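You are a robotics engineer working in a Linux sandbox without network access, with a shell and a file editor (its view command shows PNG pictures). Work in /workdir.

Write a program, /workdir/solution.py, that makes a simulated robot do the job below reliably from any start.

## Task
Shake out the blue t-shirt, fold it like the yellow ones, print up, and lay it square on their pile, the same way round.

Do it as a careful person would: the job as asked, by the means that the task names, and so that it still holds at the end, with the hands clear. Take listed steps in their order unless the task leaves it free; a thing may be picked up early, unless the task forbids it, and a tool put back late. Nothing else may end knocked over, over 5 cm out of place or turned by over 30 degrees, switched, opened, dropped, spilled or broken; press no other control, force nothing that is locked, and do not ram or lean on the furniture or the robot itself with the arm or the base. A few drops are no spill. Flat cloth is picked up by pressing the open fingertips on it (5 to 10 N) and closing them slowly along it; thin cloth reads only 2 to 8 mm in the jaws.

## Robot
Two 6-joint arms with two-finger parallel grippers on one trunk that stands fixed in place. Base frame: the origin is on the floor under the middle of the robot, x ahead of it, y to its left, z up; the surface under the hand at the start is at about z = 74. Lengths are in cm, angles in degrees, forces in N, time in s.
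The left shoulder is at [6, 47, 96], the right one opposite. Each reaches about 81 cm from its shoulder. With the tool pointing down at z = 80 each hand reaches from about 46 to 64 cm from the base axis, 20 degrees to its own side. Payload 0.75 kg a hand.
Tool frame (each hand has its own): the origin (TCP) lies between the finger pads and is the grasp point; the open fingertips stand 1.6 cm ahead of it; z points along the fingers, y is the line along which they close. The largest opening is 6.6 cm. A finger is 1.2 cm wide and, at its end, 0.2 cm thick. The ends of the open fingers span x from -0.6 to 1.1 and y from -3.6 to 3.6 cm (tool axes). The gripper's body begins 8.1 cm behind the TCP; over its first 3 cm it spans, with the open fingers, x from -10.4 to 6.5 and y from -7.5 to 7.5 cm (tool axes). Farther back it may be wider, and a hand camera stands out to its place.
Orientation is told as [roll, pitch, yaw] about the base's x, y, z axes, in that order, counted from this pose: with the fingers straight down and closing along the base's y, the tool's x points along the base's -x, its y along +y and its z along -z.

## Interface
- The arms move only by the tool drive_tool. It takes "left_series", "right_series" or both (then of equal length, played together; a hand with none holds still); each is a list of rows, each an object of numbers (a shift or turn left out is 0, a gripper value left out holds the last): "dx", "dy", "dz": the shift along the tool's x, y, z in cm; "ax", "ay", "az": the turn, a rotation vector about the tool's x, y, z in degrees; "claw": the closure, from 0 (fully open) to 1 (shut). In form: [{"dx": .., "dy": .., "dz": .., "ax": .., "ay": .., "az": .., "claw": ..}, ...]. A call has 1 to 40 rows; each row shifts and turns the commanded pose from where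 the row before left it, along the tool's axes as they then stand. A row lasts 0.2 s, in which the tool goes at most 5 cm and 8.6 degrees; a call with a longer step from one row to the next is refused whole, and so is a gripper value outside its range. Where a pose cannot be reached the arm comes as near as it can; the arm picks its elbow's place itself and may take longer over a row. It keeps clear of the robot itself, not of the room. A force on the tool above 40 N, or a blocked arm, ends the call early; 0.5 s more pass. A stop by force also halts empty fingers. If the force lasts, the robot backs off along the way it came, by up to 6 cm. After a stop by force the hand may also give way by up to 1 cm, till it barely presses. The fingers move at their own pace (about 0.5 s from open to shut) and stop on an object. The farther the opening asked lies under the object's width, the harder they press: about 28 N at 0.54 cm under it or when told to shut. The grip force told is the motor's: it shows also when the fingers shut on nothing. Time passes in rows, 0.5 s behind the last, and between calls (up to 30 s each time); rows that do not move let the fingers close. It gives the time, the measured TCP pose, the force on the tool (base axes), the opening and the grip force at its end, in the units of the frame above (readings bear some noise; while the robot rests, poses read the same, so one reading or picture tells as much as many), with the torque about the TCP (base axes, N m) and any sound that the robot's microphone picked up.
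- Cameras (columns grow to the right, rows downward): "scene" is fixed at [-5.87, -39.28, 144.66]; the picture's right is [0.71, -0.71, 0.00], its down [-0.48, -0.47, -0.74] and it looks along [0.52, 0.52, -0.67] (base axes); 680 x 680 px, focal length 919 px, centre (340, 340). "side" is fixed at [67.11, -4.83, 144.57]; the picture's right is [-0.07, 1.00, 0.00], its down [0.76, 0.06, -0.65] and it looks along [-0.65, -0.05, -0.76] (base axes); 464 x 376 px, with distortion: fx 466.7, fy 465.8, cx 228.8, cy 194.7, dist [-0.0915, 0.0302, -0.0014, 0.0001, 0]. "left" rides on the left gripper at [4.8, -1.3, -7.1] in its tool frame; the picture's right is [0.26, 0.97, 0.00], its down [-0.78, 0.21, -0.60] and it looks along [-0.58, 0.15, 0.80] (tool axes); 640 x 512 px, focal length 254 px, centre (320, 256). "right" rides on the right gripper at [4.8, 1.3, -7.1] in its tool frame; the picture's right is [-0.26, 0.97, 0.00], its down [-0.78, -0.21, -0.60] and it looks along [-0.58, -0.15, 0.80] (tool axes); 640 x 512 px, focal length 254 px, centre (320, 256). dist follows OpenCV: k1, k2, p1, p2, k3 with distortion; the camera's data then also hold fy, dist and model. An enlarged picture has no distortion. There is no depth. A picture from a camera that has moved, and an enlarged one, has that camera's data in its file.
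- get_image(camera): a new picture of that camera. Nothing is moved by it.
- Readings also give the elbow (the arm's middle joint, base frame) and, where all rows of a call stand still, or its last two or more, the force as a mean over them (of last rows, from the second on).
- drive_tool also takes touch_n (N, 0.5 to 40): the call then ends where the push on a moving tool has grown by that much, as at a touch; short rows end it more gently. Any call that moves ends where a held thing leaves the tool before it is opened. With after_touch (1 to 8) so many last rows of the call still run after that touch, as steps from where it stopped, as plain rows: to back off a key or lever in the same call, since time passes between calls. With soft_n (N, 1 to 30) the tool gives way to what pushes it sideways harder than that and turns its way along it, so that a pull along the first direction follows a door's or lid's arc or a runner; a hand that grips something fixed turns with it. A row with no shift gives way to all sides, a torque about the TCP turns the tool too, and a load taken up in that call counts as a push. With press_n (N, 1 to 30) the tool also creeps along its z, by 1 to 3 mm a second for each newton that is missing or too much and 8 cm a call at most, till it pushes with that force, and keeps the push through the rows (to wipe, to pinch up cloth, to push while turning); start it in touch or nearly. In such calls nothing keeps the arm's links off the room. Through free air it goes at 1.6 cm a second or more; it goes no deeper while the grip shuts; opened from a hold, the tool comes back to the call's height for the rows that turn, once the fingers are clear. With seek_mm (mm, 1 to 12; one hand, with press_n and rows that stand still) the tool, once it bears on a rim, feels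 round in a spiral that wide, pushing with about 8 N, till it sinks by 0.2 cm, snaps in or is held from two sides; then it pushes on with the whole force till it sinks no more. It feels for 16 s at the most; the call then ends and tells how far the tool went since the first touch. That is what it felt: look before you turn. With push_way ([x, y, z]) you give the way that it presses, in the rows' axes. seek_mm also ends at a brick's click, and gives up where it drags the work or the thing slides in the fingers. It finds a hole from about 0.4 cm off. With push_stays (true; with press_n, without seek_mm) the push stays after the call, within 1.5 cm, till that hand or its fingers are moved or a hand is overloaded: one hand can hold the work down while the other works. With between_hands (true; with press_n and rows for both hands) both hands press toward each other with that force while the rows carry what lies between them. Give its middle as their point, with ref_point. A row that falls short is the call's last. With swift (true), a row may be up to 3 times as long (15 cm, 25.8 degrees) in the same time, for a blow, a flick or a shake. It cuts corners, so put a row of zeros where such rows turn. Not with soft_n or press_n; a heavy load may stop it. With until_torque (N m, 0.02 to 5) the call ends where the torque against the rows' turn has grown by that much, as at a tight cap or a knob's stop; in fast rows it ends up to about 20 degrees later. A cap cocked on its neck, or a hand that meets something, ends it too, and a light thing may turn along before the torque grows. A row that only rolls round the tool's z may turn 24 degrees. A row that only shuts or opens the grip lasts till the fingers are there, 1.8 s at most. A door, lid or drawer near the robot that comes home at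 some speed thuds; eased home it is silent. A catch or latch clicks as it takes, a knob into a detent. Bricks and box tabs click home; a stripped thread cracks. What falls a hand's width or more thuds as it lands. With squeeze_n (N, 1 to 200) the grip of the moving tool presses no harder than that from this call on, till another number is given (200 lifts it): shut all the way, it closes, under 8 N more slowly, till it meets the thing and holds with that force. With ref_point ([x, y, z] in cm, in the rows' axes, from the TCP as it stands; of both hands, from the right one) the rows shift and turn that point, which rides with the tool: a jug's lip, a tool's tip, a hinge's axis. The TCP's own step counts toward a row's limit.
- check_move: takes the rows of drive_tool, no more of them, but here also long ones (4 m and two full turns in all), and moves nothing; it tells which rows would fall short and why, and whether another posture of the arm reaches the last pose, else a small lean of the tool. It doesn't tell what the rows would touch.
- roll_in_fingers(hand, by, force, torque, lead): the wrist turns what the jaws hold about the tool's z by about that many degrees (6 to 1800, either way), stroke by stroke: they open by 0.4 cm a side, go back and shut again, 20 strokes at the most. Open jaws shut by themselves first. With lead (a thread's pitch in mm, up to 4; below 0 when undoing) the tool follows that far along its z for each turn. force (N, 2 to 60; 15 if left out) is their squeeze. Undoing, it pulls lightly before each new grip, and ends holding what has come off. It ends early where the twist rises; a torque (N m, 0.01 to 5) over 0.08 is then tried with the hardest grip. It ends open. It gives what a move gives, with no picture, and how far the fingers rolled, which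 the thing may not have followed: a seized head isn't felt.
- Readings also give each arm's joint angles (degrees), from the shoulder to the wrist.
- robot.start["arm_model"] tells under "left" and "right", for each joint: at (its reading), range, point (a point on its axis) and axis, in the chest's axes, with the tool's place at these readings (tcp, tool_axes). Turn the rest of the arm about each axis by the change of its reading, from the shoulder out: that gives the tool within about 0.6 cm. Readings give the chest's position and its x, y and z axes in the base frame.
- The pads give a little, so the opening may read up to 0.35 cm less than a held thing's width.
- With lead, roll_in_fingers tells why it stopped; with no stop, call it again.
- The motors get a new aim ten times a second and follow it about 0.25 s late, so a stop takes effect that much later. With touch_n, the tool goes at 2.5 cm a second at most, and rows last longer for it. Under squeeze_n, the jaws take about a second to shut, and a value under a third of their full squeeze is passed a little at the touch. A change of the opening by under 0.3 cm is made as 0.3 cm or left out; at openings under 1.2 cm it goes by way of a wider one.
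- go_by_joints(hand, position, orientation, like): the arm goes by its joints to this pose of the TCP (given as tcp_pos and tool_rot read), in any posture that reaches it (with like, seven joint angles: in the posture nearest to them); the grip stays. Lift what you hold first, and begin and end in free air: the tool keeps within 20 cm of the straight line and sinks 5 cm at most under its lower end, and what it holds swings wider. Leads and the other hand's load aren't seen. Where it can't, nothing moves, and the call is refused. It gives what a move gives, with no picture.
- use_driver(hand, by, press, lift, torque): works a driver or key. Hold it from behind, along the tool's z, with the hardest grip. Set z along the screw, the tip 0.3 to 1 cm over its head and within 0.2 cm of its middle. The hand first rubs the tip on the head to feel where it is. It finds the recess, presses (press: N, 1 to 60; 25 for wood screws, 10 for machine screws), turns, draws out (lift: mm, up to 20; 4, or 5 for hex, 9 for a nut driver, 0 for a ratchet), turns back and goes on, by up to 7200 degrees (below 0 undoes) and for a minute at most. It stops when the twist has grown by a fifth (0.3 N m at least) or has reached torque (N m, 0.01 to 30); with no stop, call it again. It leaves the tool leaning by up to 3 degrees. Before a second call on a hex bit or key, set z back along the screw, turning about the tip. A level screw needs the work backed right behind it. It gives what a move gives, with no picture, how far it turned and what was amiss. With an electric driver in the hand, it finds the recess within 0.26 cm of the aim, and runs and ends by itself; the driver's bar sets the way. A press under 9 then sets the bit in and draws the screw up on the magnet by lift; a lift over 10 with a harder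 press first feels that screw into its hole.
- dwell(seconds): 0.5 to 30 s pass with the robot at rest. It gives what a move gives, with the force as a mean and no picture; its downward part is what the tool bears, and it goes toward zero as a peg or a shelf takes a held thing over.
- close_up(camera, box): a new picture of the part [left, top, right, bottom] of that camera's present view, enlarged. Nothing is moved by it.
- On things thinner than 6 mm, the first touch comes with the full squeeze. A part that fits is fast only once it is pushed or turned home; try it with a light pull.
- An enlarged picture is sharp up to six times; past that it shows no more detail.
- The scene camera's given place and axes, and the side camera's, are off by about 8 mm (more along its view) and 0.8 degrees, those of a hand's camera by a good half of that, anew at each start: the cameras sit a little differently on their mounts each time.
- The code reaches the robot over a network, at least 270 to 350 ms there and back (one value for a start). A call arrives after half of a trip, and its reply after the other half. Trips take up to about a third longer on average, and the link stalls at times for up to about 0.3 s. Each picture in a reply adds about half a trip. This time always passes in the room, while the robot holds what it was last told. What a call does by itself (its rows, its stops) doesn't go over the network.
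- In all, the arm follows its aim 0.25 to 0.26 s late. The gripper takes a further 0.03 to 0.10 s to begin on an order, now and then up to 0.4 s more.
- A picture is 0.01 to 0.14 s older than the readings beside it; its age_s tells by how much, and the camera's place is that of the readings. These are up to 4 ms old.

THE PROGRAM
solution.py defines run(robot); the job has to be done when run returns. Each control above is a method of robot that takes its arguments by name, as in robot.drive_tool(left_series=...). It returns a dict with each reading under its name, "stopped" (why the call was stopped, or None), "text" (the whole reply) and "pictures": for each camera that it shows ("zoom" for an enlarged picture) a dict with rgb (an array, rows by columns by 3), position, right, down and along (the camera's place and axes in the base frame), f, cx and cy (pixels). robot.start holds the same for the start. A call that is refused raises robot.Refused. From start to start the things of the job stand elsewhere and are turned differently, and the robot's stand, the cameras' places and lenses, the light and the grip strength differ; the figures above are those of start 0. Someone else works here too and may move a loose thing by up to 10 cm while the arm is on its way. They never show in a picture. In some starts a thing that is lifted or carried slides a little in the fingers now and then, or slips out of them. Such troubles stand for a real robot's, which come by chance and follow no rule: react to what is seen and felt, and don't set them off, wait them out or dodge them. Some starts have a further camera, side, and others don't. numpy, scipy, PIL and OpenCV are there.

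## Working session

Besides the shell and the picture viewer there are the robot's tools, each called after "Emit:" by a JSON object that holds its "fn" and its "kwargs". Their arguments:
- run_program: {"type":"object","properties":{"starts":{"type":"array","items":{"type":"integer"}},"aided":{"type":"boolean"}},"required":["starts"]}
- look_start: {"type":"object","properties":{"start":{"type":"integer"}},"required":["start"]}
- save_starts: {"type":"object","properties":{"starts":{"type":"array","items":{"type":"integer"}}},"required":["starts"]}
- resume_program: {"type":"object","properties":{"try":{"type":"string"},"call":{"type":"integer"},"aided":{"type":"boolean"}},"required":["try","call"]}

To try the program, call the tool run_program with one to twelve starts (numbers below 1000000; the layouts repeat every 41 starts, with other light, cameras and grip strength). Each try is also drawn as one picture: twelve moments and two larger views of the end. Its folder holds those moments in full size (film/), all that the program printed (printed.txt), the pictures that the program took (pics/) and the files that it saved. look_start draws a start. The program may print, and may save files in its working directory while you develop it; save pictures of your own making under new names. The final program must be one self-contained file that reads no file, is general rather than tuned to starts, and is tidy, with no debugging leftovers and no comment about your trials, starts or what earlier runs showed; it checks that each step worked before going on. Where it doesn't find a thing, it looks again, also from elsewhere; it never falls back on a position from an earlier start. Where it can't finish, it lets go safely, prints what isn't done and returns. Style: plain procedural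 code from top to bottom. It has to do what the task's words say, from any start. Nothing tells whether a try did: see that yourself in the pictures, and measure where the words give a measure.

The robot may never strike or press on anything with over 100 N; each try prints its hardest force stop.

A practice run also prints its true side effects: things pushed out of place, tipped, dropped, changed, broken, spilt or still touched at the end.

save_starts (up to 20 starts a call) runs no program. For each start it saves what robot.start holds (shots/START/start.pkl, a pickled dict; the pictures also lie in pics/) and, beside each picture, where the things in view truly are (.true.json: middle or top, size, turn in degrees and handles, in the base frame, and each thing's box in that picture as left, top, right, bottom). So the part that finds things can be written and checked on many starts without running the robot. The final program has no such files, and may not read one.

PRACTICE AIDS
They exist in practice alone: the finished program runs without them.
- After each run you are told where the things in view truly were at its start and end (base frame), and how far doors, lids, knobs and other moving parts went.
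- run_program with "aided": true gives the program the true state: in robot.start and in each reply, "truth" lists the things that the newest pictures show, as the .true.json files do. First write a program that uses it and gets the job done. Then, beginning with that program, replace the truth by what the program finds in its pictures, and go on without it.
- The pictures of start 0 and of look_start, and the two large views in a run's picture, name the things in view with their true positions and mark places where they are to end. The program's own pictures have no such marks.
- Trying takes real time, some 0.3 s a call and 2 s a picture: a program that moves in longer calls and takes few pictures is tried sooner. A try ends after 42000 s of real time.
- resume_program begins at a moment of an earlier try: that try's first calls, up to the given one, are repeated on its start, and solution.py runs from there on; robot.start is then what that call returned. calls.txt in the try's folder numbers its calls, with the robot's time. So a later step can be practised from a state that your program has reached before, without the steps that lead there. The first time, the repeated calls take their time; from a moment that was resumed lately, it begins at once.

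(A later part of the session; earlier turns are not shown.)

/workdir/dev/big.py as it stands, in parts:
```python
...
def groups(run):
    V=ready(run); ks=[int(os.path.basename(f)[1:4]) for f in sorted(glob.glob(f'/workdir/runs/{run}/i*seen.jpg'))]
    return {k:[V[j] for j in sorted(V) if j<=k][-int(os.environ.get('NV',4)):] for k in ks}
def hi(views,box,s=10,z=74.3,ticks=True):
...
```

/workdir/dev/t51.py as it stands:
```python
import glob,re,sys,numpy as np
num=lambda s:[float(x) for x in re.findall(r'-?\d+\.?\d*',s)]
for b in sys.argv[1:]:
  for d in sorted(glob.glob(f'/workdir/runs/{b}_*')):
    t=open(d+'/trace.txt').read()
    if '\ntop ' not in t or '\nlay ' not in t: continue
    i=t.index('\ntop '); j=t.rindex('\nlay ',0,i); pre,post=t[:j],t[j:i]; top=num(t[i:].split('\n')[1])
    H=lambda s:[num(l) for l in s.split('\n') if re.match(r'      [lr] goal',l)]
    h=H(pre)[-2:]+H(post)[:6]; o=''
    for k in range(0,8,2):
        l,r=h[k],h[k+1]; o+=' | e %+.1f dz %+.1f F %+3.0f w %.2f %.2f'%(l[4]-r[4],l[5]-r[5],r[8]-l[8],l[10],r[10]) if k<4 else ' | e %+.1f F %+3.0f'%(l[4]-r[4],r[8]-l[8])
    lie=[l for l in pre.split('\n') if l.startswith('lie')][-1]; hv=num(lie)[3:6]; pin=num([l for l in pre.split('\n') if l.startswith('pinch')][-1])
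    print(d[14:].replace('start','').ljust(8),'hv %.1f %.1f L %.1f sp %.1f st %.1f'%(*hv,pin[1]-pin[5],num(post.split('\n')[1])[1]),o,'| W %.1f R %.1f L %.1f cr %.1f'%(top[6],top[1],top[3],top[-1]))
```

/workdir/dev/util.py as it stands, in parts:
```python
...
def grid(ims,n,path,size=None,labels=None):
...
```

```bash
cd /workdir/dev; python3 t51.py 019 020; python3 t51.py 015 016 017 | cut -c1-170
```

```text
019_110  hv 8.8 8.4 L 43.1 sp 9.2 st 23.0  | e -1.1 dz -0.6 F  -1 w 0.67 0.78 | e -1.4 dz +0.8 F  -2 w 0.64 0.71 | e -0.5 F +23 | e -0.3 F +19 | W 20.0 R -10.9 L 9.4 cr 2.8
019_112  hv 9.6 8.8 L 43.2 sp 9.2 st 23.2  | e -0.9 dz -0.5 F  -4 w 0.70 0.70 | e -1.4 dz +0.7 F  +1 w 0.67 0.67 | e -0.2 F  -1 | e -0.4 F  +6 | W 19.4 R -11.2 L 10.0 cr 3.0
019_114  hv 8.5 8.8 L 44.0 sp 9.2 st 23.9  | e -1.4 dz -0.1 F  -0 w 0.63 0.70 | e -0.9 dz +0.0 F  +3 w 0.59 0.66 | e +0.1 F +19 | e -0.1 F +15 | W 22.4 R -12.3 L 10.5 cr 2.4
019_115  hv 9.4 8.1 L 43.5 sp 9.2 st 23.0  | e -1.3 dz -0.3 F  -1 w 0.68 0.76 | e -1.3 dz +0.6 F  +2 w 0.68 0.68 | e -0.1 F  +2 | e -0.2 F  +8 | W 20.2 R -10.9 L 9.7 cr 2.2
019_116  hv 10.0 8.5 L 43.3 sp 9.2 st 22.1  | e -1.2 dz -0.5 F  -0 w 0.68 0.82 | e -1.3 dz +0.8 F  +2 w 0.67 0.74 | e -0.2 F +22 | e -0.2 F +14 | W 19.6 R -9.6 L 10.0 cr 4.1
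019_117  hv 8.9 8.5 L 43.5 sp 9.2 st 23.2  | e -1.0 dz -0.7 F  +4 w 0.69 0.76 | e -1.2 dz +0.6 F  +4 w 0.67 0.69 | e -0.2 F  -1 | e -0.1 F  +4 | W 20.0 R -10.1 L 10.2 cr 2.2
019_118  hv 9.3 9.2 L 43.2 sp 9.2 st 22.4  | e -1.5 dz -0.6 F  +2 w 0.72 0.65 | e -1.1 dz +0.6 F  -5 w 0.70 0.60 | e -0.2 F +15 | e -0.1 F +12 | W 20.4 R -11.2 L 9.6 cr 1.9
019_119  hv 9.1 9.2 L 43.8 sp 9.2 st 22.7  | e -1.0 dz -0.2 F  -5 w 0.67 0.70 | e -1.3 dz +0.8 F  +0 w 0.65 0.67 | e -0.4 F  -2 | e -0.4 F  +6 | W 19.7 R -10.8 L 10.2 cr 2.9
019_120  hv 9.2 8.5 L 43.7 sp 9.2 st 22.8  | e -1.1 dz -0.6 F  +2 w 0.62 0.70 | e -1.5 dz +0.9 F  +3 w 0.62 0.66 | e -0.2 F +21 | e -0.1 F +19 | W 19.0 R -10.1 L 9.3 cr 5.5
019_121  hv 9.1 8.6 L 43.5 sp 9.2 st 22.0  | e -1.1 dz -0.5 F  +4 w 0.67 0.67 | e -1.3 dz +0.8 F  +1 w 0.64 0.61 | e -0.2 F  -2 | e -0.4 F +10 | W 18.9 R -10.9 L 9.8 cr 3.0
019_123  hv 9.3 7.8 L 43.6 sp 9.2 st 22.1  | e -0.9 dz -0.6 F  +1 w 0.75 0.73 | e -1.1 dz +0.8 F  -1 w 0.66 0.68 | e -0.1 F +20 | e -0.2 F +12 | W 19.6 R -9.7 L 10.1 cr 1.9
019_124  hv 9.2 8.4 L 43.1 sp 9.2 st 22.8  | e -1.1 dz -0.5 F  +2 w 0.68 0.68 | e -1.1 dz +0.7 F  -2 w 0.68 0.64 | e +0.0 F  -3 | e -0.3 F  +7 | W 21.5 R -11.8 L 10.0 cr 2.3
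020_114  hv 8.3 8.3 L 43.9 sp 9.2 st 23.6  | e -1.2 dz -0.2 F  +1 w 0.77 0.66 | e -1.0 dz +0.3 F  -2 w 0.73 0.63 | e +0.0 F  -3 | e -0.4 F  +5 | W 18.8 R -9.8 L 9.3 cr 4.1
020_116  hv 9.8 8.1 L 43.6 sp 9.2 st 22.7  | e -1.1 dz -0.6 F  +1 w 0.68 0.68 | e -1.3 dz +0.8 F  +4 w 0.65 0.65 | e -0.1 F  +6 | e -0.3 F  +7 | W 19.2 R -10.0 L 9.3 cr 2.2
020_120  hv 8.8 8.8 L 43.5 sp 9.2 st 22.8  | e -1.0 dz -0.6 F  -0 w 0.70 0.70 | e -1.6 dz +0.7 F  +2 w 0.66 0.66 | e -0.3 F +11 | e -0.2 F +16 | W 21.0 R -11.2 L 9.9 cr 2.9
020_124  hv 8.2 8.6 L 43.3 sp 9.2 st 23.2  | e -1.1 dz -0.5 F  -4 w 0.64 0.72 | e -1.5 dz +0.5 F  +4 w 0.60 0.68 | e -0.5 F  +0 | e -0.4 F +10 | W 18.9 R -10.3 L 9.3 cr 7.1
020_126  hv 8.7 8.3 L 43.5 sp 9.2 st 23.2  | e -1.2 dz -0.6 F  -2 w 0.74 0.70 | e -1.4 dz +0.7 F  -1 w 0.72 0.66 | e -0.2 F  -6 | e -0.2 F  +8 | W 17.5 R -9.3 L 8.6 cr 11.6
020_135  hv 8.5 8.3 L 43.1 sp 9.1 st 22.0  | e -1.2 dz -0.5 F  +0 w 0.68 0.68 | e -1.1 dz +1.1 F  -1 w 0.65 0.65 | e -0.2 F  -3 | e -0.3 F +10 | W 19.0 R -9.9 L 9.3 cr 2.5
020_137  hv 8.9 8.5 L 43.4 sp 9.2 st 20.7  | e -1.1 dz -0.8 F +11 w 0.73 0.73 | e -1.6 dz +0.8 F  +2 w 0.73 0.66 | e -0.1 F +26 | e -0.3 F +22 | W 18.5 R -9.5 L 9.7 cr 3.3
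020_140  hv 8.8 8.2 L 43.5 sp 9.2 st 23.1  | e -1.0 dz -0.5 F  -0 w 0.61 0.64 | e -1.6 dz +0.7 F  +1 w 0.58 0.61 | e -0.5 F  +6 | e -0.5 F +17 | W 19.4 R -9.9 L 10.1 cr 3.5
020_143  hv 10.0 8.8 L 43.6 sp 9.2 st 23.1  | e -1.1 dz -0.5 F  -1 w 0.66 0.66 | e -1.0 dz +0.3 F  +5 w 0.66 0.63 | e -0.1 F  -8 | e -0.3 F  +6 | W 20.1 R -10.4 L 10.1 cr 2.2
020_147  hv 9.7 8.1 L 43.1 sp 9.2 st 22.2  | e -0.9 dz -0.1 F  -2 w 0.73 0.65 | e -1.3 dz +0.9 F  +1 w 0.70 0.60 | e -0.1 F  +0 | e -0.3 F  +9 | W 19.6 R -10.8 L 9.6 cr 2.2
020_149  hv 9.2 9.3 L 43.4 sp 9.2 st 23.3  | e -0.9 dz -0.3 F  -3 w 0.68 0.62 | e -1.5 dz +0.9 F  -0 w 0.65 0.53 | e -0.2 F  +2 | e -0.3 F +10 | W 19.5 R -9.2 L 11.0 cr 2.1
020_153  hv 8.1 8.9 L 43.1 sp 9.2 st 23.1  | e -1.4 dz -0.5 F  +0 w 0.66 0.66 | e -1.6 dz +0.8 F  +0 w 0.63 0.63 | e -0.8 F  +4 | e -0.7 F +17 | W 20.0 R -10.6 L 9.9 cr 2.3
015_102  hv 9.0 8.9 L 43.4 sp 9.2 st 23.8  | e -1.0 dz -0.4 F  +4 w 0.83 0.42 | e -0.9 dz +0.5 F  -5 w 0.39 0.39 | e +0.3 F +20 | e -0.1 F +12 | W 20.7 R -10.1 L 10.8 cr 
015_111  hv 9.2 8.0 L 43.4 sp 9.2 st 23.3  | e -1.4 dz -0.7 F  -3 w 0.68 0.73 | e -1.0 dz +0.4 F  -8 w 0.65 0.68 | e -0.2 F +22 | e -0.1 F +15 | W 20.5 R -11.0 L 9.8 cr 2
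015_113  hv 9.3 7.7 L 43.4 sp 9.2 st 21.5  | e -1.0 dz -0.6 F  +7 w 0.68 0.70 | e -0.7 dz +1.1 F  -6 w 0.65 0.68 | e +0.0 F +21 | e -0.2 F +13 | W 19.5 R -9.4 L 10.2 cr 2
015_137  hv 7.2 7.8 L 43.3 sp 9.2 st 23.2  | e -1.2 dz -0.7 F  +8 w 0.73 0.76 | e -1.0 dz +1.1 F  -6 w 0.69 0.69 | e -0.1 F +25 | e -0.3 F +15 | W 18.7 R -9.3 L 9.5 cr 4.
015_142  hv 9.0 7.6 L 43.5 sp 9.2 st 22.6  | e -1.3 dz -0.6 F  +0 w 0.72 0.74 | e -0.9 dz +0.6 F  -5 w 0.70 0.67 | e -0.2 F +20 | e -0.3 F +14 | W 19.5 R -10.2 L 9.6 cr 2
015_73   hv 7.3 7.2 L 43.8 sp 9.2 st 23.6  | e -1.1 dz -0.2 F  -5 w 0.87 0.66 | e -0.5 dz +1.1 F -11 w 0.55 0.64 | e +0.3 F +18 | e -0.3 F  +6 | W 21.6 R -10.2 L 11.7 cr 
015_74   hv 7.7 7.8 L 43.5 sp 9.2 st 23.3  | e -1.2 dz -0.8 F  +3 w 0.67 0.70 | e -1.2 dz +0.9 F  -6 w 0.64 0.67 | e -0.1 F +26 | e -0.1 F +18 | W 19.7 R -10.6 L 9.4 cr 3
015_75   hv 9.1 7.4 L 43.2 sp 9.2 st 23.1  | e -1.0 dz -0.7 F  +2 w 0.67 0.78 | e -1.1 dz +0.6 F  -6 w 0.63 0.70 | e -0.2 F +22 | e -0.2 F +16 | W 21.3 R -11.2 L 10.4 cr 
015_76   hv 9.0 7.8 L 43.4 sp 9.2 st 25.4  | e -1.0 dz -0.7 F  -6 w 0.68 0.90 | e -1.3 dz +1.1 F  -6 w 0.65 0.74 | e -0.4 F +22 | e -0.4 F +17 | W 20.1 R -11.3 L 9.2 cr 2
015_78   hv 8.9 8.9 L 43.0 sp 9.2 st 23.4  | e -1.0 dz -0.1 F  +0 w 0.67 0.78 | e -1.3 dz +1.1 F  -5 w 0.64 0.72 | e -0.3 F +29 | e -0.3 F +21 | W 19.9 R -10.6 L 9.7 cr 3
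015_79   hv 7.7 7.3 L 43.1 sp 9.2 st 24.4  | e -1.0 dz -0.6 F  -4 w 0.67 0.64 | e -0.8 dz +0.8 F  -8 w 0.64 0.62 | e +0.4 F +14 | e -0.1 F  +6 | W 18.9 R -9.0 L 10.3 cr 2
015_80   hv 8.2 8.0 L 43.5 sp 9.2 st 23.0  | e -0.9 dz -0.6 F  +3 w 0.65 0.61 | e -1.1 dz +1.1 F  -7 w 0.61 0.50 | e -0.4 F +22 | e -0.3 F +17 | W 19.0 R -10.6 L 8.8 cr 1
016_82   hv 8.2 8.7 L 43.2 sp 9.2 st 23.1  | e -1.2 dz -0.5 F  -0 w 0.64 0.74 | e -1.1 dz +0.8 F  -9 w 0.61 0.70 | e -0.1 F +18 | e -0.1 F +14 | W 19.2 R -8.3 L 11.1 cr 2
016_83   hv 8.7 8.7 L 43.2 sp 9.2 st 23.1  | e -0.7 dz -0.7 F  -6 w 0.72 0.62 | e -0.8 dz +0.8 F  -9 w 0.70 0.55 | e +0.1 F +21 | e -0.1 F +12 | W 20.7 R -10.9 L 10.3 cr 
016_84   hv 8.2 8.2 L 43.6 sp 9.2 st 23.3  | e -1.1 dz -0.5 F  -2 w 0.61 0.67 | e -0.6 dz +0.8 F  -9 w 0.61 0.64 | e +0.3 F +18 | e -0.1 F  +8 | W 20.6 R -11.8 L 9.6 cr 2
016_86   hv 8.9 7.2 L 43.5 sp 9.2 st 23.3  | e -1.1 dz -0.3 F  -0 w 0.68 0.44 | e -0.9 dz +0.9 F  -6 w 0.64 0.44 | e +0.1 F +16 | e -0.2 F +13 | W 19.9 R -11.2 L 9.1 cr 3
016_87   hv 8.8 7.6 L 43.6 sp 9.2 st 23.2  | e -1.0 dz -0.5 F  +0 w 0.75 0.82 | e -0.7 dz +1.0 F -10 w 0.72 0.75 | e +0.1 F +18 | e -0.1 F  +5 | W 21.1 R -10.5 L 11.0 cr 
016_88   hv 7.8 8.2 L 43.2 sp 9.2 st 22.7  | e -1.1 dz -0.8 F  -3 w 0.70 0.70 | e -0.7 dz +0.9 F  -9 w 0.66 0.68 | e +0.2 F +16 | e +0.0 F  +9 | W 19.9 R -9.7 L 10.5 cr 2
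016_89   hv 8.4 8.7 L 43.5 sp 9.2 st 23.2  | e -1.2 dz -0.6 F  -4 w 0.76 0.70 | e -0.7 dz +0.8 F  -8 w 0.72 0.63 | e -0.2 F +18 | e +0.0 F +12 | W 19.8 R -10.1 L 9.9 cr 2
016_90   hv 7.7 8.5 L 43.3 sp 9.2 st 23.1  | e -0.8 dz -0.5 F  +0 w 0.76 0.70 | e -0.2 dz +0.6 F  -6 w 0.72 0.68 | e +0.4 F +18 | e +0.0 F +11 | W 19.7 R -10.3 L 9.7 cr 2
016_92   hv 8.5 8.9 L 43.3 sp 9.2 st 21.4  | e -1.0 dz -0.6 F  -2 w 0.64 0.74 | e -0.6 dz +0.8 F  -9 w 0.64 0.68 | e +0.1 F +21 | e -0.1 F  +9 | W 19.8 R -9.8 L 10.4 cr 2
016_93   hv 8.8 7.7 L 43.5 sp 9.2 st 23.1  | e -1.1 dz -0.8 F  -1 w 0.65 0.61 | e -0.6 dz +0.3 F  -5 w 0.65 0.58 | e +0.1 F +20 | e -0.2 F  +9 | W 20.2 R -11.2 L 9.3 cr 2
016_94   hv 8.7 7.5 L 43.4 sp 9.2 st 23.0  | e -1.2 dz -0.6 F  -5 w 0.65 0.65 | e -1.1 dz +0.8 F  -8 w 0.65 0.61 | e -0.1 F +18 | e -0.2 F +14 | W 19.6 R -11.2 L 9.2 cr 2
017_100  hv 9.0 8.6 L 43.5 sp 9.2 st 22.8  | e -1.0 dz -0.3 F  -2 w 0.62 0.66 | e -0.9 dz +1.0 F  -5 w 0.59 0.62 | e -0.1 F +22 | e -0.2 F +16 | W 20.9 R -10.3 L 11.0 cr 
017_103  hv 8.5 8.0 L 43.3 sp 9.2 st 23.2  | e -1.0 dz -0.3 F  -5 w 0.65 0.81 | e -0.5 dz +1.0 F  -9 w 0.62 0.70 | e +0.2 F +18 | e -0.0 F +11 | W 21.4 R -12.7 L 9.4 cr 2
017_104  hv 9.5 8.1 L 43.6 sp 9.2 st 23.2  | e -0.9 dz -0.3 F  -2 w 0.71 0.71 | e -0.9 dz +0.8 F  -5 w 0.70 0.65 | e -0.1 F +23 | e -0.2 F +16 | W 21.1 R -11.0 L 10.4 cr 
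017_105  hv 7.7 8.6 L 43.3 sp 9.2 st 23.1  | e -0.9 dz -0.6 F  +1 w 0.67 0.67 | e -0.6 dz +0.5 F  -4 w 0.67 0.61 | e +0.4 F +19 | e +0.0 F +10 | W 21.0 R -10.3 L 11.2 cr 
017_106  hv 8.4 8.4 L 43.2 sp 9.2 st 23.4  | e -1.2 dz -0.1 F  -3 w 0.59 0.66 | e -0.7 dz +1.1 F -10 w 0.59 0.63 | e +0.0 F +18 | e +0.0 F +12 | W 22.0 R -11.4 L 11.4 cr 
017_107  hv 7.8 7.7 L 42.9 sp 9.1 st 23.1  | e -0.9 dz -0.5 F  +1 w 0.77 0.48 | e -0.8 dz +0.4 F  -7 w 0.71 0.46 | e +0.2 F +17 | e -0.3 F  +1 | W 18.8 R -9.1 L 9.8 cr 2.
017_108  hv 8.2 8.7 L 43.5 sp 9.2 st 23.2  | e -1.2 dz -0.2 F  -3 w 0.72 0.65 | e -0.8 dz +0.9 F  -9 w 0.68 0.61 | e +0.0 F +18 | e -0.1 F +12 | W 21.1 R -11.8 L 9.9 cr 3
017_95   hv 9.0 8.6 L 43.1 sp 9.2 st 23.0  | e -1.5 dz -0.6 F  +0 w 0.67 0.62 | e -1.2 dz +0.7 F  -6 w 0.66 0.52 | e -0.3 F +18 | e -0.2 F +14 | W 20.9 R -10.0 L 11.3 cr 
017_97   hv 8.5 7.5 L 42.7 sp 9.2 st 22.0  | e -1.1 dz -0.6 F  -2 w 0.86 0.65 | e -0.7 dz +0.9 F  -5 w 0.58 0.65 | e +0.2 F +16 | e +0.1 F +10 | W 20.3 R -9.9 L 10.7 cr 2
017_98   hv 9.2 7.8 L 43.5 sp 9.2 st 23.4  | e -1.1 dz -0.7 F  +4 w 0.79 0.66 | e -0.7 dz +0.7 F -10 w 0.79 0.63 | e +0.0 F +14 | e +0.0 F +10 | W 20.1 R -10.7 L 9.8 cr 2
017_99   hv 8.3 9.6 L 42.9 sp 9.2 st 19.9  | e -1.0 dz -0.5 F  +2 w 0.70 0.74 | e -1.0 dz +1.1 F  -6 w 0.67 0.67 | e -0.2 F +13 | e -0.3 F  +9 | W 21.5 R -10.6 L 11.5 cr 
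```

```bash
cd /workdir; cat dev/t22.py dev/tracer.py | head -120; ls runs/020_start126 runs/020_start126/* | head -80
```

```text
# final packages: ortho view + oblique view
from lib import *
import big
ims=[];lab=[]
for a in sys.argv[1:]:
    r,s=a.split('_'); d=f'/workdir/runs/{r}_start{s}/'; txt=open(d+'trace.txt').read()
    if '\ntop ' not in txt: continue
    os.environ['NV']='2'; G=big.groups(f'{r}_start{s}')
    t=txt[:(txt.index if os.environ.get('FIRST') else txt.rindex)('\ntop ')]; n=int(re.findall(r'#(\d+)',t)[-1])
    P=[l for l in t.split('\n') if l.startswith('pile')][-1]; c=np.array(P.split('[')[1].split(']')[0].split(),float)
    ims.append(big.hi(G[n][:1],(c[0]-15,c[0]+15,c[1]-15,c[1]+15),11,z=79.2)); lab.append(s)
    f=sorted(glob.glob(d+'i*_top_s*.jpg'))[0 if os.environ.get('FIRST') else -1]; im=cv2.imread(f)[...,::-1]; r_,g,b=np.moveaxis(im.astype(int),2,0); m=largest((b-r_>25)&(cv2.dilate(((r_>120)&(g>0.72*r_)&(b<0.45*g)).astype(np.uint8),np.ones((61,61)))>0))
    y,x=[int(v.mean()) for v in np.nonzero(m)] if m.any() else (200,200); h=75 if im.shape[0]<500 else 110
    im=cv2.copyMakeBorder(im,h,h,h,h,0)[y:y+2*h,x:x+2*h]; ims.append(cv2.resize(im,(330,330),interpolation=cv2.INTER_CUBIC)); lab.append('')
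grid(ims,6,'/workdir/v/a.jpg',labels=lab)
import os, time, pickle
T = SimpleNamespace(t0=time.time(), n=0, k=0, last=time.time())
np.set_printoptions(suppress=True, linewidth=250, precision=2)
def start_id():
    try: return int(os.getcwd().split('start')[-1].split('_')[0])
    except Exception: return -1
def blue():
    for t in (S.reading.get('truth') or []):
        if 'blue' in t['name']: T.blue = t
    return getattr(T, 'blue', None)
def trace(*a, reading=False, view=None, image=None, data=None, shirt=None, views=None):
    s = ' '.join(('%.2f' % x) if isinstance(x, float) else str(x) for x in a)
    if reading or view is not None: T.n += 1
    if reading:
        r = S.reading
        s = '#%d %s real %.0f t %.1f %s' % (T.n, s, time.time() - T.t0, r['time_s'], r['stopped'] or '')
        for h in HANDS:
            p, f = true_pose(h)
            s += '\n      %s goal %s err %s tilt %.0f F %s w %.2f' % (h[0], S.goal[h][0].round(1), (p - S.goal[h][0]).round(1), np.degrees(np.arccos(min(-f[2, 2], 1))), r[h + '_ft_force'], r[h + '_grip_width'])
        for k in r:
            if 'reach' in k or 'sound' in k or 'heard' in k: s += '\n      !! %s %s' % (k, r[k])
        b = blue()
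        if b: s += '\n      own %s neck %s open %s' % (b.get('own_corners'), b.get('neck'), b.get('lies_open'))
    if view is not None:
        s = '#%d %s' % (T.n, s)
        cv2.imwrite('v%03d.png' % T.n, view.rgb[..., ::-1])
        with open('v%03d.pkl' % T.n, 'wb') as f:
            pickle.dump(({k: v for k, v in vars(view).items() if k != 'rgb'}, S.offset, S.reading.get('truth')), f)
    if shirt is not None: image=show(views,shirt.mask,[c.place for c in find_corners(shirt)],ink=shirt.ink)
    if image is not None:
        T.k += 1
        cv2.imwrite('i%03d_%s.jpg' % (T.n, a[0]), np.ascontiguousarray(image[..., ::-1]))
    if data is not None:
        with open('d%03d_%s.pkl' % (T.n, a[0]), 'wb') as f: pickle.dump(data, f)
    with open('trace.txt', 'a') as f: f.write(s + '\n')
def film(tag, more=()):
    for c in ['side' if 'side' in S.robot.start['pictures'] else 'scene', *more]:
        p = S.robot.get_image(camera=c)['pictures'][c]; T.n += 1
        trace(tag + '_' + c, image=p['rgb'])

def show(views,mask=None,marks=(),height=0.3,box=(14,76,-48,48),lines=(),ink=None):
    ims=np.array([from_above(v,np.dstack([v.rgb,(~S.fingers[v.hand]).astype(np.uint8)]),height) for v in views])
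    sl=np.where(ims[...,3]>0,[slant(v) for v in views],999); im=np.take_along_axis(ims[...,:3],sl.argmin(0)[None,...,None],0)[0].copy()
    px=lambda p:tuple(int(round(x)) for x in ((np.array(p)[:2]-ORIGIN)*SCALE)[::-1])
    for m,c in((mask,(255,255,255)),(ink,(0,255,0))):
        if m is not None: cv2.drawContours(im,cv2.findContours(m.astype(np.uint8),cv2.RETR_LIST,1)[0],-1,c,1)
    for m in marks: cv2.circle(im,px(m),2,(255,0,255),-1)
    for l in lines:
        for a,b in zip(l[:-1],l[1:]): cv2.line(im,px(a),px(b),(0,255,255),1)
    i0,j0=((np.array(box[::2])-ORIGIN)*SCALE).astype(int); i1,j1=((np.array(box[1::2])-ORIGIN)*SCALE).astype(int)
    return im[i0:i1,j0:j1][::-1,::-1].copy()
runs/020_start126/calls.txt
runs/020_start126/film.png
runs/020_start126/i032_seen.jpg
runs/020_start126/i064_seen.jpg
runs/020_start126/i082_seen.jpg
runs/020_start126/i097_seen.jpg
runs/020_start126/i112_seen.jpg
runs/020_start126/i136_seen.jpg
runs/020_start126/i137_top_side.jpg
runs/020_start126/i140_patin_side.jpg
runs/020_start126/i145_seen.jpg
runs/020_start126/i146_top_side.jpg
runs/020_start126/printed.txt
runs/020_start126/solution.py
runs/020_start126/trace.txt
runs/020_start126/v004.pkl
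runs/020_start126/v004.png
runs/020_start126/v005.pkl
runs/020_start126/v005.png
runs/020_start126/v007.pkl
runs/020_start126/v007.png
runs/020_start126/v008.pkl
runs/020_start126/v008.png
runs/020_start126/v010.pkl
runs/020_start126/v010.png
runs/020_start126/v011.pkl
runs/020_start126/v011.png
runs/020_start126/v013.pkl
runs/020_start126/v013.png
runs/020_start126/v014.pkl
runs/020_start126/v014.png
runs/020_start126/v016.pkl
runs/020_start126/v016.png
runs/020_start126/v017.pkl
runs/020_start126/v017.png
runs/020_start126/v019.pkl
runs/020_start126/v019.png
runs/020_start126/v020.pkl
runs/020_start126/v020.png
runs/020_start126/v022.pkl
runs/020_start126/v022.png
runs/020_start126/v023.pkl
runs/020_start126/v023.png
runs/020_start126/v025.pkl
runs/020_start126/v025.png
runs/020_start126/v026.pkl
runs/020_start126/v026.png
runs/020_start126/v028.pkl
runs/020_start126/v028.png
runs/020_start126/v029.pkl
runs/020_start126/v029.png
runs/020_start126/v031.pkl
runs/020_start126/v031.png
runs/020_start126/v032.pkl
runs/020_start126/v032.png
runs/020_start126/v034.pkl
runs/020_start126/v034.png
runs/020_start126/v036.pkl
runs/020_start126/v036.png
runs/020_start126/v040.pkl
runs/020_start126/v040.png
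runs/020_start126/v042.pkl
runs/020_start126/v042.png
runs/020_start126/v044.pkl
runs/020_start126/v044.png
runs/020_start126/v045.pkl
runs/020_start126/v045.png
runs/020_start126/v060.pkl
runs/020_start126/v060.png
runs/020_start126/v061.pkl
runs/020_start126/v061.png
runs/020_start126/v063.pkl
runs/020_start126/v063.png
runs/020_start126/v064.pkl
runs/020_start126/v064.png
runs/020_start126/v067.pkl
runs/020_start126/v067.png
runs/020_start126/v068.pkl
runs/020_start126/v068.png
runs/020_start126/v078.pkl
```

```bash
cd /workdir/dev; cat big.py; cat > t53.py <<'E'
# the strip before the cross fold, with the package's crease score
from lib import *
import big
ims=[];lab=[]
for a in sys.argv[1:]:
    r,s=a.split('_'); d=f'/workdir/runs/{r}_start{s}/'; txt=open(d+'trace.txt').read()
    os.environ['NV']='4'; G=big.groups(f'{r}_start{s}')
    t=txt[:txt.index('\ntop ')]; t=t[:t.rindex('STEP lay_on_pile')]; n=int(re.findall(r'#(\d+)',t)[-1])
    im=big.hi(G[n],(24,74,-15,12),11,z=74.6); ims.append(im); lab.append(s+' '+txt[txt.index('\ntop '):].split('\n')[1].split()[-1])
grid(ims,6,'/workdir/v/a.jpg',labels=lab)
E
python3 t53.py 020_126 020_124 020_114 019_120 019_116 020_140 020_143 020_147 020_149 020_153 020_116 020_135
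```

```text
from lib import *
import lib
def groups(run):
    V=ready(run); ks=[int(os.path.basename(f)[1:4]) for f in sorted(glob.glob(f'/workdir/runs/{run}/i*seen.jpg'))]
    return {k:[V[j] for j in sorted(V) if j<=k][-int(os.environ.get('NV',4)):] for k in ks}
def hi(views,box,s=10,z=74.3,ticks=True):
    X,Y=np.mgrid[box[1]:box[0]:-1/s,box[3]:box[2]:-1/s]; best=np.full(X.shape,999.); im=np.zeros(X.shape+(3,),np.uint8)
    for v in views:
        C,R=camera_pose(v); r=(np.dstack([X,Y,0*X+z])-C)@R; px=(v.f*r[...,:2]/np.maximum(r[...,2:],1e-3)+v.centre).astype(np.float32).clip(-9,9999)
        a=cv2.remap(v.rgb,px,None,cv2.INTER_CUBIC); ok=cv2.remap((~S.fingers[v.hand]).astype(np.uint8),px,None,0)>0
        sl=np.where(ok,np.hypot(X-C[0],Y-C[1])/(C[2]-z),999); im[sl<best]=a[sl<best]; best=np.minimum(best,sl)
    if ticks:
        for x in range(-100,100,10):
            if box[0]<x<box[1]: cv2.putText(im,'-%d'%x,(0,int((box[1]-x)*s)+4),0,.4,(255,255,255))
            if box[2]<x<box[3]: cv2.putText(im,'|%d'%x,(int((box[3]-x)*s)-1,im.shape[0]-4),0,.4,(255,255,255))
    return im
if __name__=='__main__':
    # big.py out scale cols box run:idx,idx ...
    out,s,cols=sys.argv[1],float(sys.argv[2]),int(sys.argv[3]); box=eval(sys.argv[4]); ims=[];lab=[]
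    for a in sys.argv[5:]:
        run,idx=a.split(':'); r,st=run.split('_'); G=groups(f'{r}_start{st}'); ks=list(G)
        for i in idx.split(','):
            if -len(ks)<=int(i)<len(ks): ims.append(hi(G[ks[int(i)]],box,s)); lab.append(f'{st}:{ks[int(i)]}')
            else: ims.append(np.zeros((4,4,3),np.uint8)); lab.append('')
    grid(ims,cols,f'/workdir/v/{out}.jpg',labels=lab)
```

View /workdir/v/a.jpg

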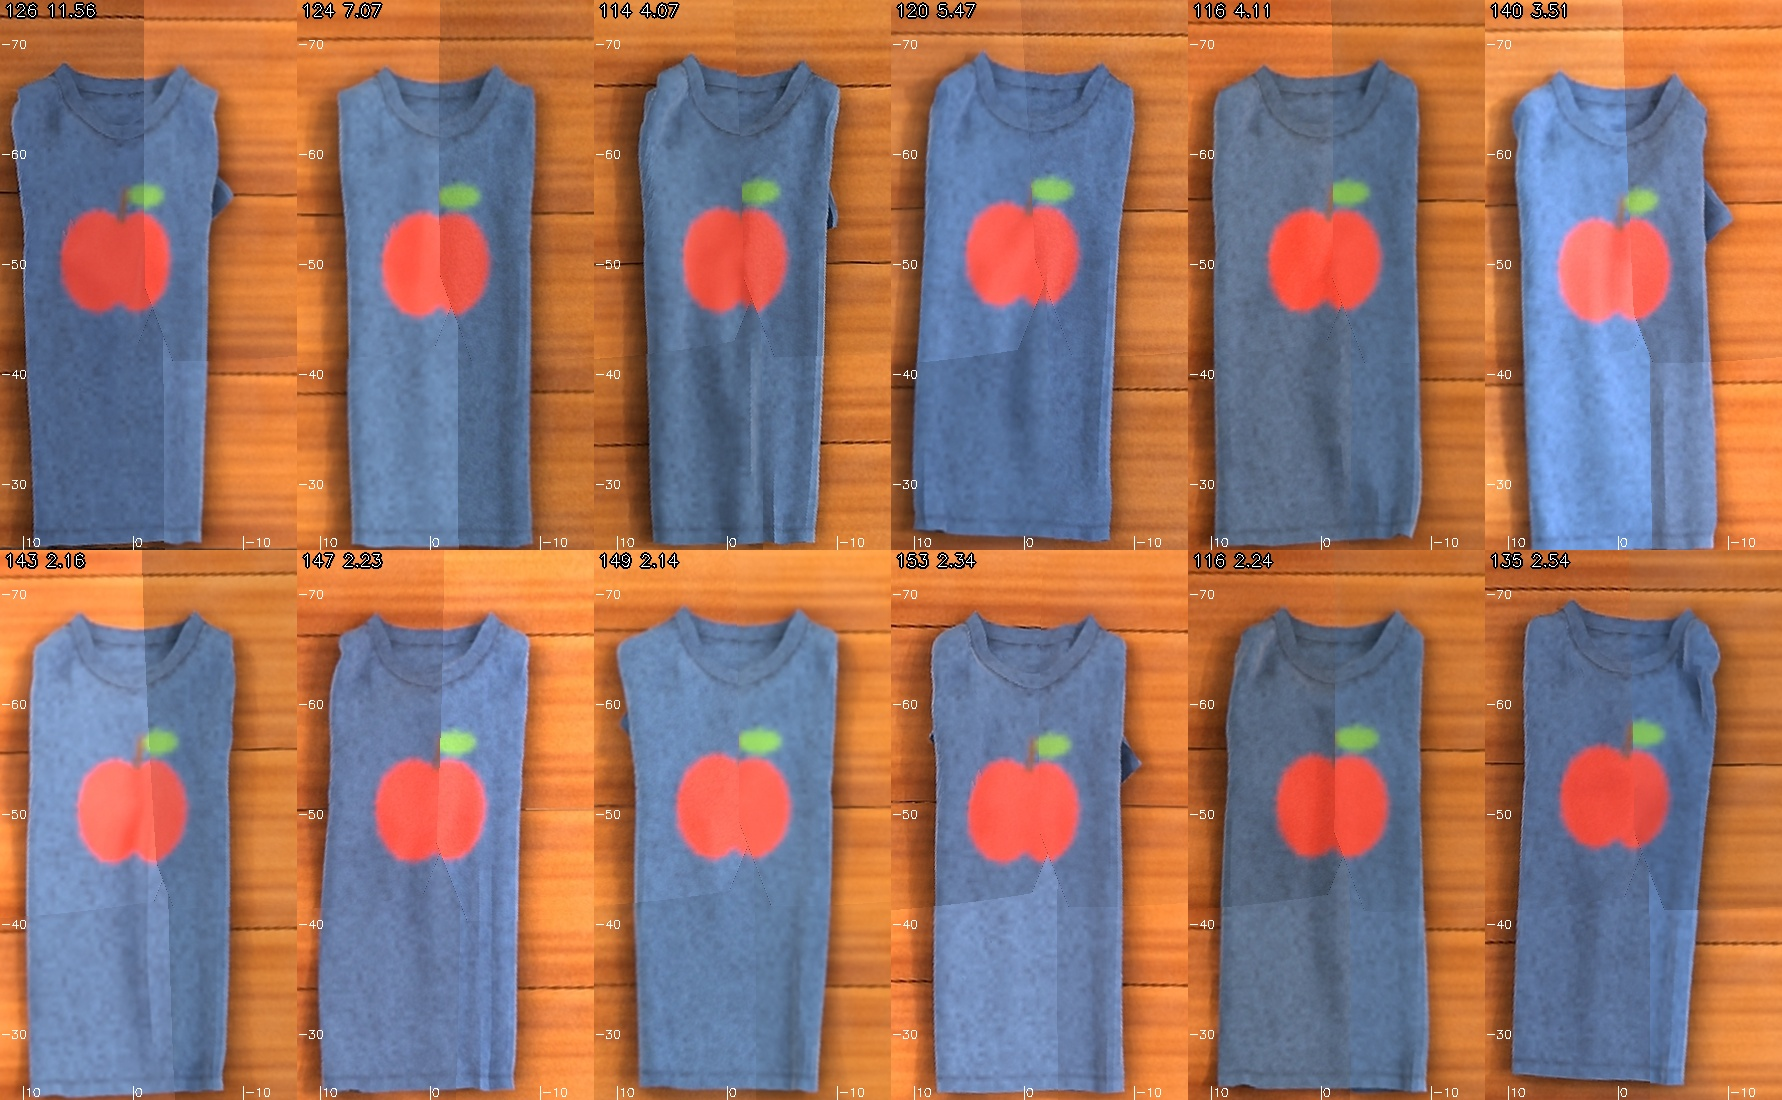

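```bash
cd /workdir/dev; FIRST=1 python3 t22.py 016_82 016_83 016_84 016_86 016_87 016_88 016_89 016_90 016_92 016_93 016_94 018_36 && echo ok; cat t52.py; python3 t52.py 020 | cut -c1-200
```

```text
ok
import glob,json,sys,re,numpy as np
np.set_printoptions(precision=1,suppress=True,linewidth=200)
for d in sorted(glob.glob(f'/workdir/runs/{sys.argv[1]}_*')):
    L=open(d+'/trace.txt').read().split('\n'); print(d[-8:],[l[8:] for l in L if l.startswith('variant')][0],[l for l in L if l.startswith('lay ')][0][:22])
    for l in L:
        if l.startswith('top '): print('     ',l[:90])
        if l.startswith('truth'):
            c=json.loads(l[6:]); b,p=c['blue'],c['pile']
            if c['tag']=='in' or not p: continue
            a=np.radians(p['yaw']+90); A=np.array([[np.cos(a),np.sin(a)],[-np.sin(a),np.cos(a)]]); k=(np.array(b['corners'])[:,:2]-p['centre'][:2])@A.T
            print('   %-6s top %.1f'%(c['tag'],b['top_z']),'u',k[:,0],'v',k[:,1],'L %.1f W %.1f'%tuple(np.ptp(k,axis=0)),b['lies_open'])
start114 {'taut': 0.85, 'h': 4.6, 'back': -0.6} lay 21.55 23.55 -7.80 
      top [-11.55  -9.82  11.25   9.26] -2.00 22.21 18.82 0.95 [-6.44  0.52] 0.54 4.07
   laid   top 83.3 u [-10.3 -10.6   9.8   9.3] v [ 8.5 -8.2 -8.7  7.8] L 20.3 W 17.2 0.25
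      top [-12.02  -8.44  10.86  10.44] 1.00 22.26 18.75 0.95 [-6.55  0.24] 0.31 3.73
   patted top 83.3 u [-10.2 -10.6   9.7   9.4] v [ 8.6 -8.1 -8.6  7.8] L 20.3 W 17.2 0.26
   end    top 83.2 u [  9.4 -10.3 -10.5   9.8] v [ 8.   8.5 -8.2 -8.6] L 20.4 W 17.1 0.25
start116 {'taut': 0.85, 'h': 2.0, 'back': 0.6} lay 21.21 22.71 -2.78 
      top [-11.29 -10.01  10.89   9.34] -2.00 21.45 19.23 0.95 [-5.76 -0.63] 0.47 2.24
   laid   top 82.5 u [-10.1 -10.2   9.7   9.9] v [ 8.6 -8.6 -9.6  7.6] L 20.1 W 18.2 0.27
      top [-11.34  -9.44  10.86   9.71] -1.50 21.52 19.07 0.95 [-5.85 -0.71] 0.28 2.26
   patted top 82.5 u [-10.1 -10.2   9.9   9.9] v [ 8.6 -8.6 -9.2  7.7] L 20.1 W 17.8 0.27
   end    top 82.5 u [  9.9 -10.1  -9.9   9.9] v [ 7.7  8.6 -8.7 -9.3] L 20.1 W 17.9 0.27
start120 {'taut': 1.15, 'h': 2.0, 'back': 0.6} lay 21.26 22.76 -1.38 
      top [-11.09 -11.22  11.91   9.89] 1.00 22.11 21.03 0.93 [-6.13 -0.3 ] 0.82 2.91
   laid   top 82.2 u [ 10.  -10.4  -9.2  10.4] v [  8.3   7.4  -9.7 -10.4] L 20.7 W 18.7 0.29
      top [-11.09 -10.66  12.     9.91] 1.00 22.29 20.36 0.94 [-6.24 -0.49] 0.63 3.26
   patted top 82.2 u [ 10.2 -10.2  -9.2  11.3] v [ 8.1  7.6 -9.6 -8.8] L 21.5 W 17.6 0.28
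   end    top 82.2 u [ 10.2 -10.3  -9.1  10.7] v [ 8.1  7.7 -9.3 -9.5] L 21.0 W 17.6 0.28
start124 {'taut': 1.15, 'h': 4.6, 'back': -0.6} lay 21.23 23.23 -7.01 
      top [-11.27 -10.28  11.2    9.26] -2.00 22.22 18.86 0.95 [-6.3   0.57] 1.19 7.07
   laid   top 83.0 u [-10.5 -10.3   9.9   9.4] v [ 8.9 -8.2 -8.9  8.6] L 20.3 W 17.8 0.27
      top [-12.08  -8.5   10.83  10.79] 1.00 22.27 18.84 0.94 [-6.37  0.32] 0.55 7.22
   patted top 83.0 u [-10.5 -10.4   9.8   9.4] v [ 8.9 -8.1 -8.7  8.6] L 20.4 W 17.6 0.27
   end    top 83.0 u [-10.5 -10.3  10.    9.3] v [ 8.9 -8.2 -8.8  8.7] L 20.5 W 17.7 0.27
start126 {'taut': 0.85, 'h': 2.0, 'back': 0.6} lay 21.16 23.16 -9.31 
      top [-11.48  -9.35  11.58   8.61] -4.00 22.54 17.48 0.92 [-6.33  0.34] 0.40 11.56
   laid   top 84.2 u [-10.8 -10.7  10.1   9.7] v [ 7.9 -8.2 -8.2  4.9] L 20.9 W 16.1 0.24
      top [-11.54  -8.47  11.4    9.41] -3.00 22.41 17.46 0.93 [-6.41  0.27] 0.35 11.43
   patted top 84.1 u [-10.9 -10.6  10.    9.6] v [ 7.8 -8.3 -8.2  4.9] L 20.9 W 16.1 0.25
   end    top 84.0 u [  9.7 -10.8 -10.7  10. ] v [ 4.7  7.7 -8.4 -8.4] L 20.8 W 16.2 0.24
start135 {'taut': 1.15, 'h': 2.0, 'back': 0.6} lay 21.01 22.01 -2.90 
      top [-11.6   -9.95  12.12   9.32] -1.50 23.12 19.01 0.95 [-5.55  0.3 ] 0.91 2.54
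   laid   top 82.0 u [-10.5 -11.   10.4  10.6] v [ 8.1 -8.1 -9.5  8.3] L 21.6 W 17.7 0.28
      top [-11.67  -8.89  12.01  10.27] 0.50 23.21 18.84 0.95 [-5.63  0.09] 0.84 2.81
   patted top 82.0 u [-10.4 -11.   10.5  10.6] v [ 8.  -8.1 -9.3  8.3] L 21.7 W 17.6 0.28
   end    top 82.0 u [-10.6 -11.1  10.5  10.5] v [ 8.  -8.1 -9.2  8.3] L 21.6 W 17.5 0.28
start137 {'taut': 0.85, 'h': 4.6, 'back': -0.6} lay 21.21 20.71 0.42 [
      top [-11.28  -9.49  11.37   9.67] 5.50 21.55 18.50 0.94 [-5.84 -1.3 ] 0.95 3.34
   laid   top 83.1 u [ 10.  -10.5  -9.   10.9] v [ 7.4  7.2 -9.1 -6.8] L 21.4 W 16.4 0.26
      top [-11.68  -8.47  11.37  10.9 ] 6.50 21.67 18.46 0.94 [-5.88 -1.37] 1.00 3.21
   patted top 83.1 u [ 10.  -10.5  -9.   11. ] v [ 7.4  7.2 -9.1 -6.8] L 21.5 W 16.5 0.26
   end    top 83.0 u [ 10.2 -10.3  -9.1  11. ] v [ 7.3  7.5 -8.8 -6.9] L 21.3 W 16.4 0.26
start140 {'taut': 1.15, 'h': 4.6, 'back': -0.6} lay 21.12 23.12 -8.23 
      top [-11.75  -9.92  10.87  10.12] -2.00 22.21 19.43 0.93 [-6.31  0.26] 1.67 3.51
   laid   top 82.2 u [-10.3 -10.3   9.3   8.5] v [ 9.1 -7.3 -7.2  9.4] L 19.6 W 16.7 0.26
      top [-12.63  -7.67  10.61  12.21] 2.00 22.30 19.48 0.93 [-6.36 -0.27] 1.07 3.68
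   patted top 82.2 u [-10.4 -10.2   9.5   8.4] v [ 9.1 -7.2 -7.   9.7] L 19.9 W 16.9 0.26
   end    top 82.2 u [  8.5 -10.3 -10.2   9.4] v [ 9.4  9.1 -7.3 -7.2] L 19.7 W 16.7 0.26
start143 {'taut': 0.85, 'h': 2.0, 'back': 0.6} lay 21.10 23.10 -6.65 
      top [-11.46 -10.42  11.18  10.07] -1.00 22.18 20.15 0.95 [-6.23 -0.18] 0.73 2.16
   laid   top 82.2 u [-10.4 -10.7   9.6   9. ] v [ 9.4 -8.9 -9.6  8.8] L 20.3 W 19.0 0.28
      top [-11.9   -9.1   11.17  11.02] 1.50 22.17 19.98 0.95 [-6.26 -0.45] 0.68 2.27
   patted top 82.2 u [-10.4 -10.7   9.6   8.8] v [ 9.5 -8.8 -9.   9. ] L 20.3 W 18.5 0.28
   end    top 82.2 u [  9.  -10.4 -10.7  10. ] v [ 8.9  9.5 -8.7 -8.8] L 20.8 W 18.2 0.28
start147 {'taut': 1.15, 'h': 2.0, 'back': 0.6} lay 21.20 22.20 -7.58 
      top [-11.49 -10.81  11.66   9.61] -3.50 22.77 19.64 0.96 [-5.5  -0.51] 1.15 2.23
   laid   top 82.1 u [ -9.8 -10.3  10.5  10.8] v [ 9.2 -8.7 -9.9  7.3] L 21.1 W 19.1 0.28
      top [-11.53  -9.59  11.6   10.37] -2.00 22.78 19.41 0.96 [-5.56 -0.67] 0.77 2.39
   patted top 82.1 u [ -9.7 -10.2  10.5  10.9] v [ 9.2 -8.7 -9.6  7.3] L 21.1 W 18.9 0.28
   end    top 82.1 u [ -9.8 -10.2  10.6  10.8] v [ 9.1 -8.8 -9.6  7.4] L 21.0 W 18.7 0.28
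start149 {'taut': 0.85, 'h': 4.6, 'back': -0.6} lay 21.26 23.26 -4.94 
      top [-11.12  -9.19  11.74  10.98] 3.00 22.27 19.47 0.95 [-5.8  -0.36] 1.42 2.14
   laid   top 82.3 u [-10.8  -9.7  11.    8.6] v [ 8.1 -9.  -7.8 11.2] L 21.8 W 20.3 0.27
      top [-11.87  -7.98  11.63  12.73] 6.00 22.30 19.50 0.95 [-5.81 -0.54] 1.95 2.14
   patted top 82.3 u [  8.7 -10.7  -9.8  10.9] v [11.2  8.3 -8.9 -8. ] L 21.6 W 20.1 0.28
   end    top 82.3 u [  8.4 -10.8  -9.8  10.9] v [11.1  8.1 -9.1 -8. ] L 21.8 W 20.2 0.28
start153 {'taut': 1.15, 'h': 4.6, 'back': -0.6} lay 21.07 23.07 -8.05 
      top [-11.46 -10.61  11.33   9.93] 0.00 22.05 20.01 0.94 [-6.13  0.54] 1.19 2.34
   laid   top 82.3 u [-10.5  -9.8   9.9   9.4] v [ 8.  -8.7 -9.1  9.1] L 20.4 W 18.2 0.27
      top [-12.28  -8.92  11.15  11.24] 3.50 22.10 20.01 0.94 [-6.2   0.15] 1.60 2.58
   patted top 82.3 u [-10.6  -9.8   9.8   9.4] v [ 8.2 -8.6 -8.9  9.1] L 20.4 W 18.0 0.27
   end    top 82.3 u [  9.3 -10.7  -9.9   9.8] v [ 9.   8.  -8.8 -9. ] L 20.5 W 18.0 0.27
```

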